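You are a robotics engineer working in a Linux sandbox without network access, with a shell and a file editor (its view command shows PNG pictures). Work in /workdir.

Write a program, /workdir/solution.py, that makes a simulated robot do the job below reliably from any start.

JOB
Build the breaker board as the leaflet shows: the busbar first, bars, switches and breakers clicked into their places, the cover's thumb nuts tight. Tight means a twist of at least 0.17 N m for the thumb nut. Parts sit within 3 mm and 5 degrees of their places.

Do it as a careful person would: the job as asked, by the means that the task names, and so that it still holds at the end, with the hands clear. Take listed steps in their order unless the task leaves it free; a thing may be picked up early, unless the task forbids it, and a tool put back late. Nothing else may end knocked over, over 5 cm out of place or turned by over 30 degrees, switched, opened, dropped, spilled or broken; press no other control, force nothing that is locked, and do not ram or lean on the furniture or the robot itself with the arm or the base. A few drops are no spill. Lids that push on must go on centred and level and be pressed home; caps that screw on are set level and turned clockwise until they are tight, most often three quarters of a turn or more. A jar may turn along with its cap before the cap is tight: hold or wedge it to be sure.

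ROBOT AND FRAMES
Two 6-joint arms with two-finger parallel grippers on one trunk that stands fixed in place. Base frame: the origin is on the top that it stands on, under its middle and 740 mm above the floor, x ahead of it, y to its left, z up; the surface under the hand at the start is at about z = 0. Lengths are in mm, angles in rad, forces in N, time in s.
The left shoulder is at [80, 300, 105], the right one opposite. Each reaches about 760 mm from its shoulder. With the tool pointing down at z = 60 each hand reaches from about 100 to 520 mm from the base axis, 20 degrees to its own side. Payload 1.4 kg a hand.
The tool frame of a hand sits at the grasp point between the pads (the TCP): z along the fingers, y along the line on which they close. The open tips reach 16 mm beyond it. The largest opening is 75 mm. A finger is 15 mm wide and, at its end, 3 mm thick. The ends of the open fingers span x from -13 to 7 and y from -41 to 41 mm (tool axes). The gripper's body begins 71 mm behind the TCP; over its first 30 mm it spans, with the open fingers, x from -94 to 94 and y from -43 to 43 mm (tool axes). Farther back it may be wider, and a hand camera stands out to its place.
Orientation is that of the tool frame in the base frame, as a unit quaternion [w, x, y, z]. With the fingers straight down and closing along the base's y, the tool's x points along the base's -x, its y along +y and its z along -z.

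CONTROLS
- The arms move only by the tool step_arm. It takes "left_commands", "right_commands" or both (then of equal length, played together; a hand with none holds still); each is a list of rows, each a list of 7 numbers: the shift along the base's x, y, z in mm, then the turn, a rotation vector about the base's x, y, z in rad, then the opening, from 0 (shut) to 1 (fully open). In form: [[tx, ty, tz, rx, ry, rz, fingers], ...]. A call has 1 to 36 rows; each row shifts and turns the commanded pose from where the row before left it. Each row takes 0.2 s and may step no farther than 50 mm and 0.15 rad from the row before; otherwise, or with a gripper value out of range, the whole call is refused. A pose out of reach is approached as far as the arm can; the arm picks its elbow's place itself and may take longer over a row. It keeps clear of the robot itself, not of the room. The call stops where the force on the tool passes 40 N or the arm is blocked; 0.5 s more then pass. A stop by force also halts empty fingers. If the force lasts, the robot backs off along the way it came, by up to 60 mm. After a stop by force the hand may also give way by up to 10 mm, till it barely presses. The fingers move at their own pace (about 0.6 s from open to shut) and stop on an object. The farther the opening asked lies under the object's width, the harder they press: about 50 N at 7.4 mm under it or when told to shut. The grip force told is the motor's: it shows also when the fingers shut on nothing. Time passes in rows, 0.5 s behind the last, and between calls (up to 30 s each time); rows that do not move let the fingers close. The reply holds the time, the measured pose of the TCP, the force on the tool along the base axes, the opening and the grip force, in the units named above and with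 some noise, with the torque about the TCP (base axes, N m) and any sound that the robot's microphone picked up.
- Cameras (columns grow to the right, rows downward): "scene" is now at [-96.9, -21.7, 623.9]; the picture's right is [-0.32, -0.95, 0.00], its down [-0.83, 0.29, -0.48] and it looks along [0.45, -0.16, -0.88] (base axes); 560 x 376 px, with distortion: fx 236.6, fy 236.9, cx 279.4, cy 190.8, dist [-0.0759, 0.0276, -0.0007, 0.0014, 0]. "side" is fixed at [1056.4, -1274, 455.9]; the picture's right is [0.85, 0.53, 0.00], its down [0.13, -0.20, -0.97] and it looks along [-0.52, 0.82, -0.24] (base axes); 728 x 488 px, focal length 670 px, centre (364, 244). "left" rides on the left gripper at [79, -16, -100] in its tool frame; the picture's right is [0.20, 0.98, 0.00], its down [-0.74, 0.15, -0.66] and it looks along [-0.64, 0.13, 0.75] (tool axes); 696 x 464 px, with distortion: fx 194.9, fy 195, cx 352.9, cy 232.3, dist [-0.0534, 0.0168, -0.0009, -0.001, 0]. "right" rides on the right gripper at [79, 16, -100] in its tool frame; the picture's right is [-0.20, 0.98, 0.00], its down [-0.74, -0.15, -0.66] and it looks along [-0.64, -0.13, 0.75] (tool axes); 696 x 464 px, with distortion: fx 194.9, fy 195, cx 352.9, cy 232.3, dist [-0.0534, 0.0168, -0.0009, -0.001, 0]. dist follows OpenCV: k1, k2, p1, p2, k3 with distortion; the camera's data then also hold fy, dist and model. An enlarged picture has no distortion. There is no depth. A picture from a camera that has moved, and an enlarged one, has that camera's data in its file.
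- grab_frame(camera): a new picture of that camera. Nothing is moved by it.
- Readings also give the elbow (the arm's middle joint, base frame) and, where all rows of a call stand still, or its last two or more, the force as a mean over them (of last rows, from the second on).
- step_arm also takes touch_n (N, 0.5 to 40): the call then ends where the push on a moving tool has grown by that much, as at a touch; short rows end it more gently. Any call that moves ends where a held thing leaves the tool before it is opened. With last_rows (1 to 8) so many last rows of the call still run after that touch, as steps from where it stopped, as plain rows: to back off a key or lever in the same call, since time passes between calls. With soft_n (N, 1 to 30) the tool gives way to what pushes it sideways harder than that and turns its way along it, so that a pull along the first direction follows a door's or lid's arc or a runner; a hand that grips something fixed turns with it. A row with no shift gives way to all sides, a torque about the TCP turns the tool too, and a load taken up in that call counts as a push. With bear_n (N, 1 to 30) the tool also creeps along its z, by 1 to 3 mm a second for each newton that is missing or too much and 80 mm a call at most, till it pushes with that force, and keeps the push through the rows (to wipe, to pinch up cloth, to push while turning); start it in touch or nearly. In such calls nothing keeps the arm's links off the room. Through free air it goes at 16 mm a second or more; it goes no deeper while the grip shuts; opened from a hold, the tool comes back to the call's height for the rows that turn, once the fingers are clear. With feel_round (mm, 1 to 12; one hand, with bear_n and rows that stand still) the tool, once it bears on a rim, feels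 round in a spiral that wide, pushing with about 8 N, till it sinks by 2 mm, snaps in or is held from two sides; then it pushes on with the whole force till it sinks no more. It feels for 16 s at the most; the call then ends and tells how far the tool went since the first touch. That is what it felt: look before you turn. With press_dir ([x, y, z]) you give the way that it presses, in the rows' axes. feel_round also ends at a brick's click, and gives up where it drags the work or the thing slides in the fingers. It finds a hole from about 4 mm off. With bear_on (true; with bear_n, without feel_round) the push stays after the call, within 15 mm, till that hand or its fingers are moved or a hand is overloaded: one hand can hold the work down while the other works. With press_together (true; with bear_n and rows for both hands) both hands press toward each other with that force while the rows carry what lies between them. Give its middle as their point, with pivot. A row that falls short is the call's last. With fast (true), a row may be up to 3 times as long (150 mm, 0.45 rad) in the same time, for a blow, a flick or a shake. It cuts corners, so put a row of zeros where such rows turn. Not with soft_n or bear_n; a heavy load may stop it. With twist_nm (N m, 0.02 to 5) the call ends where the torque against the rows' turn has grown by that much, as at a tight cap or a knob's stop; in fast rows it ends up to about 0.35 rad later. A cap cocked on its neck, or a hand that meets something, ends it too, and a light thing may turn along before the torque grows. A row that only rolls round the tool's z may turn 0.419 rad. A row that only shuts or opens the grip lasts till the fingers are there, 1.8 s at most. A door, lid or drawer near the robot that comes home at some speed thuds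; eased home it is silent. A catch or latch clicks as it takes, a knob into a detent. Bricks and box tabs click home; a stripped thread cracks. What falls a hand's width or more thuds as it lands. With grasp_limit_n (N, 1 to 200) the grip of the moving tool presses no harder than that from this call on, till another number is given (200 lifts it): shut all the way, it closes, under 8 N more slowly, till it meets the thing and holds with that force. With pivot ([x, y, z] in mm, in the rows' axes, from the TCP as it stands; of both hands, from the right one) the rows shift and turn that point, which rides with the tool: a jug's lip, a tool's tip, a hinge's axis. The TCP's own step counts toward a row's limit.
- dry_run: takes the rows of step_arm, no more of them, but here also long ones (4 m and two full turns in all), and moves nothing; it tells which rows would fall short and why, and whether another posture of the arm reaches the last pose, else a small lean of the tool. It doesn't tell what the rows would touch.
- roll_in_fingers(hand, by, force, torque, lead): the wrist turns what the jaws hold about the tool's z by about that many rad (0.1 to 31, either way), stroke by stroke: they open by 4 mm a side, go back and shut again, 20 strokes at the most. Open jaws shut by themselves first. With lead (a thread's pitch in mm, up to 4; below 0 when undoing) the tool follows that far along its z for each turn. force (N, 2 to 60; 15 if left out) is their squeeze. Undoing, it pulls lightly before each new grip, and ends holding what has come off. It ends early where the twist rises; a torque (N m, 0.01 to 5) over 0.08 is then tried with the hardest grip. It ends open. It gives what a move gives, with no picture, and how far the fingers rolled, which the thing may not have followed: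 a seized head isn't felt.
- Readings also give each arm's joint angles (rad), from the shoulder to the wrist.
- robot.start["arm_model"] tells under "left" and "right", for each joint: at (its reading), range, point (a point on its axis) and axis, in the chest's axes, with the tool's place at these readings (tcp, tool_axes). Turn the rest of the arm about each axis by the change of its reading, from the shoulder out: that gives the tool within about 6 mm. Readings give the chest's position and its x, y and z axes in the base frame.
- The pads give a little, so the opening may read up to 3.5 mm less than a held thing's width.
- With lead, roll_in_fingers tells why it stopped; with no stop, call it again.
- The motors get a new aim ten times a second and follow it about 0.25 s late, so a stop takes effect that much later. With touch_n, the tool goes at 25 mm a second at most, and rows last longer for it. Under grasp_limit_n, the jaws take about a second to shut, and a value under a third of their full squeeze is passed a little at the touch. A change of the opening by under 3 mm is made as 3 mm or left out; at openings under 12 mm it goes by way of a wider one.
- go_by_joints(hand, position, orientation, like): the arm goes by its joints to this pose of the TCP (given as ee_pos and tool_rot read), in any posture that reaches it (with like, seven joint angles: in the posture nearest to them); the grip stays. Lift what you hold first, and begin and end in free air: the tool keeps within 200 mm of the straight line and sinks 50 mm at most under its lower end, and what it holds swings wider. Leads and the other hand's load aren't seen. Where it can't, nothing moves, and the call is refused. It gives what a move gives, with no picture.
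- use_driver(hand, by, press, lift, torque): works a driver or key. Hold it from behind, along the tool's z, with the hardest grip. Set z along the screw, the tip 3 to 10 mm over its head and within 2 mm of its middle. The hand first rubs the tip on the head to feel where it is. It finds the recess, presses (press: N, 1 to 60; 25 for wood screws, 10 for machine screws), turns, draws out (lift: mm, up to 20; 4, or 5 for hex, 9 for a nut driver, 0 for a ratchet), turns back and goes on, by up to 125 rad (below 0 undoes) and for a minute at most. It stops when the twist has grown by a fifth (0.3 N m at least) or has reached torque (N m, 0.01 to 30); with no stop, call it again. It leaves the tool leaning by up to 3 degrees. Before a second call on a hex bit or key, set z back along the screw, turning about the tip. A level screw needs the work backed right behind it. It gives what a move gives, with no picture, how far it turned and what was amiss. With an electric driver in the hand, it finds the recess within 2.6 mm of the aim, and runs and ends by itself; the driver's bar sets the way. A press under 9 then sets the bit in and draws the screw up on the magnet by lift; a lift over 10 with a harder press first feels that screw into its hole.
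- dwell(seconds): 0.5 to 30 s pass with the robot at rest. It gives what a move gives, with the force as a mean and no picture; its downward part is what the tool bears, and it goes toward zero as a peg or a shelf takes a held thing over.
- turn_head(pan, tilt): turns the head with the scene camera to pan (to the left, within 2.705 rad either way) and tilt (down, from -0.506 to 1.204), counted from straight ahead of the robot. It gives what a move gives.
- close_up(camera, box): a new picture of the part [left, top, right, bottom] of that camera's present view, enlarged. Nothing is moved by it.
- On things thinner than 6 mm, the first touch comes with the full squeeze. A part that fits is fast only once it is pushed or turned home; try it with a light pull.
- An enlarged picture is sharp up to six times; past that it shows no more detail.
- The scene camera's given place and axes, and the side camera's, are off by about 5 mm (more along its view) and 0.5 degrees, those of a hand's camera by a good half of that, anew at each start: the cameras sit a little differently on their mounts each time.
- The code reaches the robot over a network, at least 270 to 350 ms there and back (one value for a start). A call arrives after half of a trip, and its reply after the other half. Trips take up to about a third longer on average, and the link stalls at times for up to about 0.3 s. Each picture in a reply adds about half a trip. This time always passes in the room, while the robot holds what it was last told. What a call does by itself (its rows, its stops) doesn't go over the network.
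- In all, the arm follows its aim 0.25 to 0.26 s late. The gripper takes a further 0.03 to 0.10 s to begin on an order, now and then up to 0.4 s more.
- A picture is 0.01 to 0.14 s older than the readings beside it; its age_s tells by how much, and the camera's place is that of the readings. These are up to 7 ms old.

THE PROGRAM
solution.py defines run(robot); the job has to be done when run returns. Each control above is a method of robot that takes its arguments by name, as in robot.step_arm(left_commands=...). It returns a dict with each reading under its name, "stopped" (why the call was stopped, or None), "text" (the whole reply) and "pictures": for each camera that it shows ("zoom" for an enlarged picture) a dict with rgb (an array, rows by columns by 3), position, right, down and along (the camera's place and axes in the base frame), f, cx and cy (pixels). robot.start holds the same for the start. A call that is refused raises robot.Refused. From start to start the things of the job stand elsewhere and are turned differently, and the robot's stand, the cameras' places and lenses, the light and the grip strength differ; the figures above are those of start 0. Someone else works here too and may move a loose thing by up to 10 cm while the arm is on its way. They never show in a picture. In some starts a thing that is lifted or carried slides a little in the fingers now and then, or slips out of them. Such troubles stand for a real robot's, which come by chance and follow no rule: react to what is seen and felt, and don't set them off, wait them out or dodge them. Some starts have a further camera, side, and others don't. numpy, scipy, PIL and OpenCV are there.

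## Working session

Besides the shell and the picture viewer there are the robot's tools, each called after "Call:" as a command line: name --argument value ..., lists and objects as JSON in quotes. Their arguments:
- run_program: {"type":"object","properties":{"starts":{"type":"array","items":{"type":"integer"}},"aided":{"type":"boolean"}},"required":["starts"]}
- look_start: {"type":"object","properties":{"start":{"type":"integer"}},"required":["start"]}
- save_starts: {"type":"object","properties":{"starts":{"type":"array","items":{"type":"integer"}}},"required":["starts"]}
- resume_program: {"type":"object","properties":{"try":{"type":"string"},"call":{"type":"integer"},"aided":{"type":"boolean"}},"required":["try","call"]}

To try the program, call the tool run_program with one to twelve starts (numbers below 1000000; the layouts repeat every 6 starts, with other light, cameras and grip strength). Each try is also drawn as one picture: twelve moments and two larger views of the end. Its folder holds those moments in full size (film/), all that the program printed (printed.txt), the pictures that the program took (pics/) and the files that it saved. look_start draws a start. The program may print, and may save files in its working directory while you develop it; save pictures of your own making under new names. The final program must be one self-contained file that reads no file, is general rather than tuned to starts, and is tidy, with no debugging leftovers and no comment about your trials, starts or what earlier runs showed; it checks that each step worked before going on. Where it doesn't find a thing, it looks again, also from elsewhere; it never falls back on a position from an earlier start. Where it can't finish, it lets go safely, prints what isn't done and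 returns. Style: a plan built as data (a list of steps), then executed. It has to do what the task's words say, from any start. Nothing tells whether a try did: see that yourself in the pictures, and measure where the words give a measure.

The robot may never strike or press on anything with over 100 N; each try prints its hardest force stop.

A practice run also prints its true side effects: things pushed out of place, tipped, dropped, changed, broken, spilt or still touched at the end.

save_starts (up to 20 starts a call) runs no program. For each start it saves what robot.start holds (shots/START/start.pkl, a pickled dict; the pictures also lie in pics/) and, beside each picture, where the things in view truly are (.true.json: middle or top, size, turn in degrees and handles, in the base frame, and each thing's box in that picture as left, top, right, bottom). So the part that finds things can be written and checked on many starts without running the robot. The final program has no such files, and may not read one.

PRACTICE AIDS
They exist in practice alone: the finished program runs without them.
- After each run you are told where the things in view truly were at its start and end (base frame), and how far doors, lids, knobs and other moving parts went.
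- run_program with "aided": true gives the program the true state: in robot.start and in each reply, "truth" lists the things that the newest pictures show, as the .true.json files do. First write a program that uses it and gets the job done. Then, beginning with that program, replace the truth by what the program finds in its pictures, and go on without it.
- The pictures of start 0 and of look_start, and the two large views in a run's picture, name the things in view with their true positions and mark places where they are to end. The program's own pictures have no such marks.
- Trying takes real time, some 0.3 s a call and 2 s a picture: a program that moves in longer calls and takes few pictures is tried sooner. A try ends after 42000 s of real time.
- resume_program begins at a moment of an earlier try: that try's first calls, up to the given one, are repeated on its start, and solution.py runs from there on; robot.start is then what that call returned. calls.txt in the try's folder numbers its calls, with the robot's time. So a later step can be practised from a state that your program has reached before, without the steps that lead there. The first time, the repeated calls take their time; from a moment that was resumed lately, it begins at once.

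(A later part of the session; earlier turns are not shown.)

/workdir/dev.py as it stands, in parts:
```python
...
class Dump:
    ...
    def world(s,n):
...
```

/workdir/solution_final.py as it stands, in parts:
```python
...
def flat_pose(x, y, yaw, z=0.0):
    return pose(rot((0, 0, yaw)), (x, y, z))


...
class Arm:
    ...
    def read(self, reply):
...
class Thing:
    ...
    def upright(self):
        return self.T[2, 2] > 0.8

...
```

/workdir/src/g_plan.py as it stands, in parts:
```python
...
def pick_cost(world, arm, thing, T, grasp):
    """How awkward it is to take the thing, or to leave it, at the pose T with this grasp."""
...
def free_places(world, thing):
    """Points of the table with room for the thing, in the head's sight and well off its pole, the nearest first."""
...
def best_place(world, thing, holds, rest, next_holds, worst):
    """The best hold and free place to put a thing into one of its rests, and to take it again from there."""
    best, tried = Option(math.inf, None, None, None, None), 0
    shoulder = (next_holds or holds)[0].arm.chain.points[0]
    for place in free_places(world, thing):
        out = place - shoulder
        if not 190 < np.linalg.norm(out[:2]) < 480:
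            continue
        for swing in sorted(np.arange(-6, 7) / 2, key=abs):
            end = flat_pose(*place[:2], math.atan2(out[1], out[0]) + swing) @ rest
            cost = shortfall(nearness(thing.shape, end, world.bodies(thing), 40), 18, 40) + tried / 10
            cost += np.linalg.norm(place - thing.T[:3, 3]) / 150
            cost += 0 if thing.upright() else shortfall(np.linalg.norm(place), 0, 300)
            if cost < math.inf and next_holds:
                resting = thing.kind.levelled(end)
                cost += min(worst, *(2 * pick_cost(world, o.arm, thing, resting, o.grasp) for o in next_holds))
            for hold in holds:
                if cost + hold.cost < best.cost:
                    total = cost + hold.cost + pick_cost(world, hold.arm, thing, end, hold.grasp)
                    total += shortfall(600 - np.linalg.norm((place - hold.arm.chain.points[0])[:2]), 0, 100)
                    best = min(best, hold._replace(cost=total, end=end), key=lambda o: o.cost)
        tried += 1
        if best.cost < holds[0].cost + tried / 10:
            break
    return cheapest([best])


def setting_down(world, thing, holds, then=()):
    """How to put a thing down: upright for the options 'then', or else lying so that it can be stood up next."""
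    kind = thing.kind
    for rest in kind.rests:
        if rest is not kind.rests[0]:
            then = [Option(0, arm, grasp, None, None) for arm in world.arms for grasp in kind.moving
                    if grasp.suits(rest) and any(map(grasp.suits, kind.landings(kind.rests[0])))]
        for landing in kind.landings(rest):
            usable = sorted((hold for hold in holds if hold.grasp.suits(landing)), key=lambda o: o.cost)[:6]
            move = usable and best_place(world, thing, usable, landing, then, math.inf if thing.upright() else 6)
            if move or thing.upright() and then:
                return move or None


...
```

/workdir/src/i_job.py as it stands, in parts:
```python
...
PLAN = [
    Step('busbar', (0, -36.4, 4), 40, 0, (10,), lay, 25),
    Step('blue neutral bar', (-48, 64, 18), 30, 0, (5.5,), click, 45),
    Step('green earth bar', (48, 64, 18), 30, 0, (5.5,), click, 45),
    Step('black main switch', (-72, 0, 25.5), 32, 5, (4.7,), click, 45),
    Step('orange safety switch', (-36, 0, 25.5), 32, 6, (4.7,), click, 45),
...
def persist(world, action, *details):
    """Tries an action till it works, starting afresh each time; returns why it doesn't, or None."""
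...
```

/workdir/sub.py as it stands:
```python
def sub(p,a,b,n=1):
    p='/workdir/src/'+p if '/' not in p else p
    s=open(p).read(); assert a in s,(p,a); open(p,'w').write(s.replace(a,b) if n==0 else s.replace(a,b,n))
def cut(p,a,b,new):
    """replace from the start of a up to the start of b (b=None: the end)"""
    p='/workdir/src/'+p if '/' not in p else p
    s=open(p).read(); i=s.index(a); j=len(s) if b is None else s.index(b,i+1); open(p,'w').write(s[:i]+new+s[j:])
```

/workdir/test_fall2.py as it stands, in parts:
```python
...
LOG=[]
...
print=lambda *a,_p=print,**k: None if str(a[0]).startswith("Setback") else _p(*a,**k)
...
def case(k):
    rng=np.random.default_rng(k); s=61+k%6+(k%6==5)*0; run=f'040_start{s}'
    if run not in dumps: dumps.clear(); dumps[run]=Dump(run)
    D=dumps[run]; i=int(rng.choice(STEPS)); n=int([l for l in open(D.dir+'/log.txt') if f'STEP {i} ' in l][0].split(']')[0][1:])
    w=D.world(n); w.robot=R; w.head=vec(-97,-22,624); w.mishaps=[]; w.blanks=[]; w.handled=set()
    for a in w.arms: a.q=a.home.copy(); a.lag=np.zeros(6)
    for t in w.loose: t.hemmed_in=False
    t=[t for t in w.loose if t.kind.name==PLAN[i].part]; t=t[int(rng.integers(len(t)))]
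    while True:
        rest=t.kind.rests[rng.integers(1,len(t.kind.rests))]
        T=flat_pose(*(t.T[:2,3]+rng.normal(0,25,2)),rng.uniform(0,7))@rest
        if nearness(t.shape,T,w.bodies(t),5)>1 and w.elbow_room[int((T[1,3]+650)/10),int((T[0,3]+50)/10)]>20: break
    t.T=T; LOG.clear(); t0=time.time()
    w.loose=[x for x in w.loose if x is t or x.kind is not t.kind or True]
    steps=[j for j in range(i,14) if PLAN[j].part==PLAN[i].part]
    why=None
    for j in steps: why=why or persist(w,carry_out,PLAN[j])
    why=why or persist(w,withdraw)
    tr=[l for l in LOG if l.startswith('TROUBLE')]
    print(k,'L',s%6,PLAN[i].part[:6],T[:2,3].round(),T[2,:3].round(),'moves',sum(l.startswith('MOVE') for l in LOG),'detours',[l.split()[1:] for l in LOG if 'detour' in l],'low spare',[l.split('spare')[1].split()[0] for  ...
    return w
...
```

```bash
cd /workdir; grep "truth green earth\|find green e\|TROUBLE\|MOVE\|put down\|in hand" runs/054_start131/log.txt | sed 's/np.float64//g; s/  */ /g' | cut -c1-170 | awk -F'[][]' '$2>=225 && $2<470' | grep -v "truth.*tilt': \(8\|9\)[0-9]" | head -50; echo; grep "at grasp\|TROUBLE\|MOVE\|in hand" runs/054_start125/log.txt | sed 's/  */ /g' | cut -c1-130 | awk -F'[][]' '$2>=88 && $2<250'
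```

```text
[227] MOVE green earth bar [ 585.3 -452.6] right cost 13.1 tip [-26. 0. 7.] tilt 17 lean 12 w 12 [ 490. -440.]
[230] TROUBLE the hand does not reach there
[244] find green earth bar [(0.36, [585.0, -453.0], [0.0, -0.0, 1.0]), ((0.11), [577.0, -459.0], [-0.0, 1.0, -0.0]), ((0.01), [668.0, -222.0], [0.0, 1.0, -0.0])]
[244] MOVE green earth bar [ 585.3 -452.6] right cost 16.2 tip [-26. 0. 7.] tilt 17 lean 12 w 12 [ 490. -440.]
[247] TROUBLE the hand does not reach there
[261] find green earth bar [(0.36, [585.0, -453.0], [0.0, -0.0, 1.0]), ((0.11), [577.0, -459.0], [-0.0, 1.0, 0.0]), ((0.02), [668.0, -222.0], [-0.0, 1.0, -0.0])]
[261] MOVE green earth bar [ 585.3 -452.6] right cost 21.3 tip [-26. 0. 7.] tilt 37 lean 22 w 12 [ 490. -440.]
[282] truth green earth bar [595.0, -449.0, 11.0] -48.0 {'tilt': 22, 'foot_top_z': [0.0, 22.0]}
[283] truth green earth bar [587.0, -447.0, 12.0] -48.0 {'tilt': 21, 'foot_top_z': [0.0, 25.0]}
[284] truth green earth bar [586.0, -447.0, 12.0] -48.0 {'tilt': 21, 'foot_top_z': [0.0, 25.0]}
[285] truth green earth bar [586.0, -446.0, 12.0] -48.0 {'tilt': 21, 'foot_top_z': [0.0, 25.0]}
[285] TROUBLE the green earth bar does not sit well in the fingers
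[286] truth green earth bar [582.0, -445.0, 31.0] -48.0 {'tilt': 20, 'foot_top_z': [18.0, 44.0]}
[287] truth green earth bar [523.0, -407.0, 40.0] -42.0 {'tilt': 22, 'foot_top_z': [29.0, 52.0]}
[288] truth green earth bar [523.0, -406.0, 40.0] -42.0 {'tilt': 22, 'foot_top_z': [29.0, 52.0]}
[290] truth green earth bar [525.0, -405.0, 19.0] -42.0 {'tilt': 23, 'foot_top_z': [8.0, 30.0]}
[291] truth green earth bar [525.0, -405.0, 11.0] -41.0 {'tilt': 22, 'foot_top_z': [0.0, 22.0]}
[292] truth green earth bar [526.0, -405.0, 11.0] -41.0 {'tilt': 22, 'foot_top_z': [0.0, 22.0]}
[293] put down [ 0.5 0.6 -0.5 -0. 0.1 0.1] [-2.3 0.6 3.6]
[295] truth green earth bar [529.0, -402.0, 10.0] -41.0 {'tilt': 0, 'foot_top_z': [0.0, 19.0]}
[310] find green earth bar [(0.29, [520.0, -406.0], [0.0, -0.0, 1.0]), ((0.07), [511.0, -415.0], [0.0, 1.0, -0.0]), ((0.01), [668.0, -222.0], [0.0, 1.0, -0.0])]
[310] MOVE green earth bar [ 520. -406.3] right cost 3.0 tip [-3. 0. 5.] tilt 12 lean 0 w 12 direct
[322] truth green earth bar [527.0, -402.0, 27.0] -41.0 {'tilt': 1, 'foot_top_z': [17.0, 37.0]}
[323] truth green earth bar [527.0, -401.0, 27.0] -41.0 {'tilt': 1, 'foot_top_z': [17.0, 37.0]}
[324] in hand [ 0.2 0.1 -0.5 0.4 0.2 0.1] 11.0
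[325] truth green earth bar [530.0, -396.0, 27.0] -41.0 {'tilt': 44, 'foot_top_z': [15.0, 39.0]}
[326] TROUBLE practice: laid over
[340] find green earth bar [(0.59, [531.0, -389.0], [0.0, 1.0, 0.0]), ((0.12), [535.0, -385.0], [-0.0, -0.0, 1.0]), ((0.02), [668.0, -221.0], [0.0, 1.0, -0.0])]
[340] MOVE cover [ 666.3 -368.3] right cost 9.5 tip [ -3. -48. 68.] tilt 42 lean 0 w 14 [ 340. -440.]
[359] in hand [-0.7 0.5 -0.7 0.2 0.6 0. ] 13.7
[367] put down [ 2.7 -2.9 0.9 1.2 -0.1 -0.2] [-1.6 1.5 2.8]
[373] MOVE green earth bar [ 530.7 -389. ] right cost 15.9 tip [-3. -2. 10.] tilt 90 lean 0 w 20 [ 518.2 -329.8]
[395] in hand [ 0.7 -1.6 0.9 0.5 -0.2 -0.3] 18.0
[402] put down [ 2.9 0.3 -2.9 0.1 -0.6 0.8] [-1.9 -0.3 2.9]
[407] MOVE green earth bar [ 515.1 -332. ] right cost 15.2 tip [-3. -2. 10.] tilt 90 lean 0 w 20 [ 518.2 -329.8]
[419] in hand [ 0.7 -0.5 0.9 0.7 0.8 -0. ] 18.2
[425] put down [2.2 0.3 1. 0.3 0.1 0.9] [-1.8 0.6 3.5]
[430] MOVE green earth bar [ 516.4 -328.2] right cost 15.2 tip [-24. -2. 10.] tilt 90 lean 0 w 20 [ 513.2 -357.3]
[443] in hand [-0.8 0.7 0.8 0.8 0.6 0. ] 18.1
[450] put down [ 4.9 1.2 -0.1 0.4 0.2 1. ] [-2. 0.2 3.3]
[457] MOVE green earth bar [ 510.2 -352.4] right cost 14.7 tip [-24. -2. 10.] tilt 90 lean 0 w 20 [ 513.2 -357.3]

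[88] TROUBLE practice: laid over
[102] MOVE blue neutral bar [ 506. -341.8] right cost 6.7 tip [ 0. -2. 20.] tilt 50 lean 0 w 70 [ 459.6 -437.6]
[127] at grasp [-1.4 -0.9 -0.4 -0.1 -0.7 -0.1] [-2. -1.6 3. ]
[129] TROUBLE a part has slipped out of the fingers
[143] MOVE blue neutral bar [ 503.4 -343.3] right cost 9.6 tip [ 0. -2. 20.] tilt 50 lean 0 w 70 [ 459.6 -437.6]
[163] at grasp [-1.3 -0.6 -0.4 0.3 -0.3 0. ] [0.1 0.2 2. ]
[167] in hand [-1.4 -1. -0.7 0.2 -1.7 -0.2] 71.0
[183] MOVE blue neutral bar [ 456.8 -434. ] right cost 0.0 tip [-3. 0. 5.] tilt 12 lean 0 w 12 direct
[198] at grasp [ 0.7 -0.2 1. -0.4 -0. 0.2] [-1.6 -0.1 -1.2]
[204] in hand [ 2.4 0.1 1.3 0.4 -0.6 -0. ] 10.9
[239] MOVE green earth bar [ 590. -443.6] right cost 13.4 tip [-26. 0. 7.] tilt 22 lean 12 w 12 [ 490. -440.]
```

```bash
cd /workdir && cat > t11.py <<'E'
import sys; sys.argv=['x','[]','[1,2]']
exec(open('/workdir/test_fall2.py').read().split("if __name__")[0])
D=Dump('054_start131'); w=D.world(407); w.robot=R
t=[t for t in w.loose if 'green earth' in t.kind.name][0]; a=w.arms[0]; k=t.kind
print([(x.kind.name[:6],x.T[:2,3].round().tolist(),x.hemmed_in) for x in w.loose])
pl=free_places(w,t); print(len(pl),[(p[:2].tolist(),round(np.linalg.norm((p-a.chain.points[0])[:2]))) for p in pl[:40]])
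ups=[g for g in k.moving if g.width>60]
for p in pl[:60]:
    out=p-a.chain.points[0]
    if not 190<np.linalg.norm(out[:2])<480: continue
    row=[]
    for sw in np.arange(-6,7)/2:
        end=flat_pose(*p[:2],math.atan2(out[1],out[0])+sw)@k.rests[1]
        c=min(pick_cost(w,arm,t,end,g) for g in ups for arm in w.arms); row.append('  .' if c==math.inf else f'{c:3.0f}')
    print(p[:2],''.join(row))
E
python3 t11.py | cut -c1-1200 | head -50
```

```text
[('cover', [343.0, -444.0], False), ('orange', [189.0, -225.0], False), ('black ', [386.0, 97.0], False), ('red br', [130.0, 8.0], False), ('yellow', [255.0, -48.0], False), ('yellow', [47.0, 93.0], False), ('blue b', [133.0, 99.0], False), ('blue b', [187.0, -10.0], False), ('green ', [243.0, 141.0], False), ('thumb ', [317.0, -300.0], False), ('thumb ', [297.0, -241.0], False), ('green ', [515.0, -332.0], True)]
202 [([520.0, -320.0], 461), ([520.0, -350.0], 463), ([490.0, -320.0], 431), ([550.0, -320.0], 491), ([550.0, -350.0], 493), ([520.0, -380.0], 467), ([550.0, -290.0], 490), ([550.0, -380.0], 497), ([580.0, -320.0], 520), ([580.0, -350.0], 523), ([580.0, -290.0], 520), ([520.0, -410.0], 473), ([550.0, -260.0], 492), ([580.0, -380.0], 526), ([550.0, -410.0], 502), ([610.0, -320.0], 550), ([610.0, -350.0], 552), ([580.0, -260.0], 522), ([580.0, -410.0], 532), ([610.0, -290.0], 550), ([610.0, -380.0], 556), ([520.0, -440.0], 481), ([550.0, -440.0], 510), ([610.0, -260.0], 552), ([580.0, -230.0], 525), ([610.0, -410.0], 561), ([640.0, -320.0], 580), ([580.0, -440.0], 539), ([640.0, -350.0], 582), ([640.0, -290.0], 580), ([640.0, -380.0], 586), ([520.0, -470.0], 491), ([610.0, -230.0], 555), ([550.0, -470.0], 519), ([610.0, -440.0], 568), ([640.0, -260.0], 581), ([370.0, -320.0], 311), ([640.0, -410.0], 590), ([580.0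, -470.0], 547), ([670.0, -320.0], 610)]
[ 520. -320.]   .  .  .  .  .  .  .  .  .  .  .  .  .
[ 520. -350.]   .  .  .  .  .  .  .  .  .  .  .  .  .
[ 490. -320.]   .  .  .  .  .  .  .  .  .  .  .  .  .
[ 520. -380.]   .  .  .  .  .  .  .  .  .  .  .  .  .
[ 520. -410.]   .  .  .  .  .  .  .  .  .  .  .  .  .
[ 370. -320.]   .  .  .  .  .  .  .  .  .  .  .  .  .
```

```bash
cd /workdir && cat > t11.py <<'E'
import sys; W=float(sys.argv[1]); sys.argv=['x','[]','[1,2]']
exec(open('/workdir/test_fall2.py').read().split("if __name__")[0])
_bp=best_place
def best_place(w,t,h,r,n,worst): return _bp(w,t,h,r,n,worst if worst>100 else W)
ATTEMPTS=1
for n in (340,407):
    D=Dump('054_start131'); w=D.world(n); w.robot=R; LOG.clear(); t0=time.time()
    for a in w.arms: a.q=a.home.copy(); a.lag=np.zeros(6)
    print(n,persist(w,carry_out,PLAN[2]),round(time.time()-t0)); print('\n'.join(re.sub(r'\s+',' ',l) for l in LOG if l.startswith(('MOVE','TROU'))))
E
(timeout 500 python3 t11.py 12 > o1.txt & timeout 500 python3 t11.py 25 > o2.txt; wait); cat o1.txt o2.txt
```

```text
340 None 18
MOVE cover [ 666.3 -368.29] right cost 12.5 tip [ -3. -48. 68.] tilt 42 w 14 [ 340. -440.]
MOVE green earth bar [ 530.66 -388.98] right cost 22.0 tip [-3. -2. 10.] tilt 90 w 20 [ 510.38 -382.53]
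MOVE green earth bar [ 510.14 -382.49] right cost 20.1 tip [-3. -2. 10.] tilt 90 w 20 [ 347.16 -583.09]
MOVE green earth bar [ 347.86 -582.64] right cost 11.8 tip [ 0. -2. 17.] tilt 60 w 70 [ 127.56 -110.36]
MOVE green earth bar [ 127.56 -110.36] right cost 0.1 tip [-3. 0. 5.] tilt 12 w 12 direct
407 the green earth bar cannot be brought within reach 62
MOVE green earth bar [ 515.13 -331.97] right cost 24.3 tip [-24. -2. 10.] tilt 90 w 20 [ 513.22 -357.28]
MOVE green earth bar [ 513.22 -357.28] right cost 21.1 tip [-24. -2. 10.] tilt 90 w 20 [ 513.22 -357.28]
MOVE green earth bar [ 513.22 -357.28] right cost 21.1 tip [-24. -2. 10.] tilt 90 w 20 [ 513.22 -357.28]
MOVE green earth bar [ 513.22 -357.28] right cost 21.1 tip [-24. -2. 10.] tilt 90 w 20 [ 513.22 -357.28]
MOVE green earth bar [ 513.22 -357.28] right cost 21.1 tip [-24. -2. 10.] tilt 90 w 20 [ 513.22 -357.28]
MOVE green earth bar [ 513.22 -357.28] right cost 21.1 tip [-24. -2. 10.] tilt 90 w 20 [ 513.22 -357.28]
MOVE green earth bar [ 513.22 -357.28] right cost 21.1 tip [-24. -2. 10.] tilt 90 w 20 [ 513.22 -357.28]
MOVE green earth bar [ 513.22 -357.28] right cost 21.1 tip [-24. -2. 10.] tilt 90 w 20 [ 513.22 -357.28]
MOVE green earth bar [ 513.22 -357.28] right cost 21.1 tip [-24. -2. 10.] tilt 90 w 20 [ 513.22 -357.28]
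MOVE green earth bar [ 513.22 -357.28] right cost 21.1 tip [-24. -2. 10.] tilt 90 w 20 [ 513.22 -357.28]
TROUBLE the green earth bar cannot be brought within reach
340 None 11
MOVE cover [ 666.3 -368.29] right cost 12.5 tip [ -3. -48. 68.] tilt 42 w 14 [ 340. -440.]
MOVE green earth bar [ 530.66 -388.98] right cost 23.9 tip [-3. -2. 10.] tilt 90 w 20 [284.47 78.89]
MOVE green earth bar [284.78 78.74] right cost 19.7 tip [ 0. -2. 20.] tilt 50 w 70 [ 187.58 -139.55]
MOVE green earth bar [ 187.58 -139.55] right cost 1.3 tip [-3. 0. 5.] tilt 12 w 12 direct
407 None 10
MOVE green earth bar [ 515.13 -331.97] right cost 26.3 tip [-3. -2. 10.] tilt 90 w 20 [284.47 78.89]
MOVE green earth bar [284.85 78.71] right cost 19.7 tip [ 0. -2. 20.] tilt 50 w 70 [ 187.58 -139.55]
MOVE green earth bar [ 187.58 -139.55] right cost 1.3 tip [-3. 0. 5.] tilt 12 w 12 direct
```

```bash
cd /workdir && cat > t12.py <<'E'
import sys; W=float(sys.argv[1]); ks=eval(sys.argv[2]); steps=sys.argv[3]; sys.argv=['x','[]',steps]
src=open('/workdir/test_fall2.py').read().split("if __name__")[0].replace("rest=t.kind.rests[rng.integers(1,len(t.kind.rests))]","rest=t.kind.rests[1 if len(t.kind.rests)==2 else rng.choice(5,p=[.0,.42,.42,.08,.08])]")
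exec(src)
_bp=best_place; ATTEMPTS=3
def best_place(w,t,h,r,n,worst): return _bp(w,t,h,r,n,worst if worst>100 else W)
for k in sorted(ks,key=lambda k:k%6):
    case(k); print('   costs',[float(l.split('cost')[1].split()[0]) for l in LOG if l.startswith('MOVE')],flush=True)
E
nohup sh -c 'python3 t12.py 6 "range(200,260)" "range(3,11)"; python3 t12.py 6 "range(300,348)" "[1,2]"' > o1.txt 2>&1 &
cd /workdir; nohup sh -c 'python3 t12.py 25 "range(200,260)" "range(3,11)"; python3 t12.py 25 "range(300,348)" "[1,2]"' > o2.txt 2>&1 &
sleep 570; wc -l /workdir/o1.txt /workdir/o2.txt
```

```text
  116 /workdir/o1.txt
  110 /workdir/o2.txt
  226 total
```

```bash
cd /workdir && while pgrep -f t12.py >/dev/null && [ $((++i)) -lt 110 ]; do sleep 5; done; cat > t13.py <<'E'
import re,sys,numpy as np
for f in('o1.txt','o2.txt'):
    L=open(f).read().strip().split('\n'); P=list(zip(L[::2],L[1::2]))
    for lo,hi in((200,299),(300,399)):
        Q=[(a,eval(b[9:])) for a,b in P if lo<=int(a.split()[0])<=hi]
        print(f,len(Q),'fail',[a.split()[0] for a,_ in Q if 'FAIL' in a],'troubled',sum('{}' not in a for a,_ in Q),'moves',np.mean([len(c) for _,c in Q]).round(2),'max moves',max(len(c) for _,c in Q),'mean max cost',np.mean([max(c,default=0) for _,c in Q]).round(1),'sec',np.mean([int(a.split()[-1][:-1]) for a,_ in Q]).round(1))
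E
python3 t13.py; grep -h FAIL o1.txt o2.txt | cut -c1-220
```

```text
o1.txt 60 fail [] troubled 2 moves 3.15 max moves 6 mean max cost 16.4 sec 9.8
o1.txt 48 fail ['347'] troubled 1 moves 2.65 max moves 3 mean max cost 9.2 sec 4.7
o2.txt 60 fail [] troubled 2 moves 3.13 max moves 6 mean max cost 17.3 sec 10.0
o2.txt 48 fail ['347'] troubled 1 moves 2.65 max moves 3 mean max cost 9.2 sec 4.8
347 L 0 green  [ 593. -461.] [0. 1. 0.] moves 1 detours [] low spare [] FAIL {'the green earth bar cannot be grasped': 3} 4s
347 L 0 green  [ 593. -461.] [0. 1. 0.] moves 1 detours [] low spare [] FAIL {'the green earth bar cannot be grasped': 3} 4s
```

```bash
cd /workdir && cat > t.py <<'E'
from sub import *
sub('src/g_plan.py',"math.inf if thing.upright() else 6)","math.inf if thing.upright() else 25)")
sub('src/g_plan.py','''    """The best hold and free place to put a thing into one of its rests, and to take it again from there."""''','''    """The best hold and free place to put a thing into one of its rests, and to take it again from there.

    Taking it again counts with 'worst' at the most, so that a place from which that fails may serve as a stage.
    """''')
E
PYTHONPATH=. python3 t.py; ./mk final; awk 'length>120{print FILENAME": "FNR}' solution.py; python3 -m pyflakes solution.py 2>/dev/null | head; grep -n "log(\|DBG\|checkpoint\|open(\|truth\|pickle" solution.py; md5sum solution.py; wc -l solution.py; rm -rf src_bak9; cp -r src src_bak9; cp solution.py solution_v2.py; head -30 solution.py; diff solution_final.py solution.py | grep '^>'
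```

```text
690:    logs = np.log(colours + 25.0)
699:    return tint_gap(a, b) + 0.15 * np.log((a.mean(-1) + 25) / (b.mean(-1) + 25)) ** 2
704:    lighter = np.log((colours.mean(-1) + 25) / (np.mean(colour) + 25))
860:    this, other, found = (np.log(colours[seen] + 25) for colours in (this[1], other[1], found))
336b211c78e843177065926e4c4d881e  solution.py
2199 solution.py
"""Builds the breaker board: busbar, bars, switches and breakers, the cover and its thumb nuts.

The head's camera finds the parts by fitting models of their edges to its picture. The hands' cameras then measure
each part, the board and the arms' own errors from close by. The job is the list PLAN at the end of this file; each
step takes a part, brings it to its place, fastens it and checks it, and is begun afresh if anything goes wrong.
"""

import collections
import functools
import itertools
import math
import re

import cv2
import numpy as np
from scipy.spatial import ConvexHull
from scipy.spatial.transform import Rotation


# ---------------------------------------------------------------- geometry

def vec(*values):
    return np.array(values, float)


def unit(v):
    return v / np.linalg.norm(v)


def rot(rotvec):
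> ON_SIDE = turn(math.pi / 2, 0, 0)
> TOPPLE = 0.25                                       # how far a small part may be tipped when it is let go, rad
>         self.rests = [np.eye(4)] + [self.on_table(turn(x * math.pi / 2, y * math.pi / 2, 0)) for x, y in falls]
> 
>     def on_table(self, T):
>         return moved(T, -np.r_[apply(T, self.shape.middle)[:2], height_of(self.shape, T)])
> 
>     def landings(self, rest):
>         """The poses from which it settles into a rest; a low thing leaves the hand no room to roll it all the way."""
>         angles = (TOPPLE, -TOPPLE) if self.shape.high[2] < 25 else ()
>         return [rest] + [self.on_table(turn(angle, 0, 0) @ rest) for angle in angles]
>     """Lying on its side, it is stood up by the ends of its brass."""
>     moving = grasps([(-3, 0, 5), (-26, 0, 5), (22, 0, 5)], 12, tilts, cost=1)
>     moving += grasps([(-3, 0, 7), (-26, 0, 7)], 12, tilts, leans=(-12, 12, -22, 22), cost=2)
>     moving += grasps([(-3, -10, -2), (-24, -10, -2)], 19.5, tilts, (0, 180), cost=6, lying=ON_SIDE)
>     moving += grasps([(-3, -10, -0.5)], 19.5, tilts, (0, 180), (-12, 12), cost=6, lying=ON_SIDE)
>     moving += grasps([(0, -20, -2.4)], 69.5, (40,), (90,), cost=2, lying=ON_SIDE)
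>     moving += grasps([(0, -16.8, -1.9)], 69.5, (-30,), (-90,), lying=ON_SIDE)
>                 grasps([(-3, 0, 5)], 12, tilts[:4]), moving, [(1, 0)], SCREW_PITCH, Grasp((0, 0, 19), 0, 0, 10, 0, 0))
>         self.handled = set()                        # the names of the parts that were reached for, and may have fallen
>         self.handled.discard(thing.kind.name)
>             while self.missing()[kind.name] and (fallen or kind.name not in self.handled):
>     """The best hold and free place to put a thing into one of its rests, and to take it again from there.
> 
>     Taking it again counts with 'worst' at the most, so that a place from which that fails may serve as a stage.
>     """
>                 resting = thing.kind.levelled(end)
>                 cost += min(worst, *(2 * pick_cost(world, o.arm, thing, resting, o.grasp) for o in next_holds))
>                     if grasp.suits(rest) and any(map(grasp.suits, kind.landings(kind.rests[0])))]
>         for landing in kind.landings(rest):
>             usable = sorted((hold for hold in holds if hold.grasp.suits(landing)), key=lambda o: o.cost)[:6]
>             move = usable and best_place(world, thing, usable, landing, then, math.inf if thing.upright() else 25)
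>             if move or thing.upright() and then:
>                 return move or None
>     thing.T = option.start
>     world.handled.add(thing.kind.name)
> ATTEMPTS = 12
```

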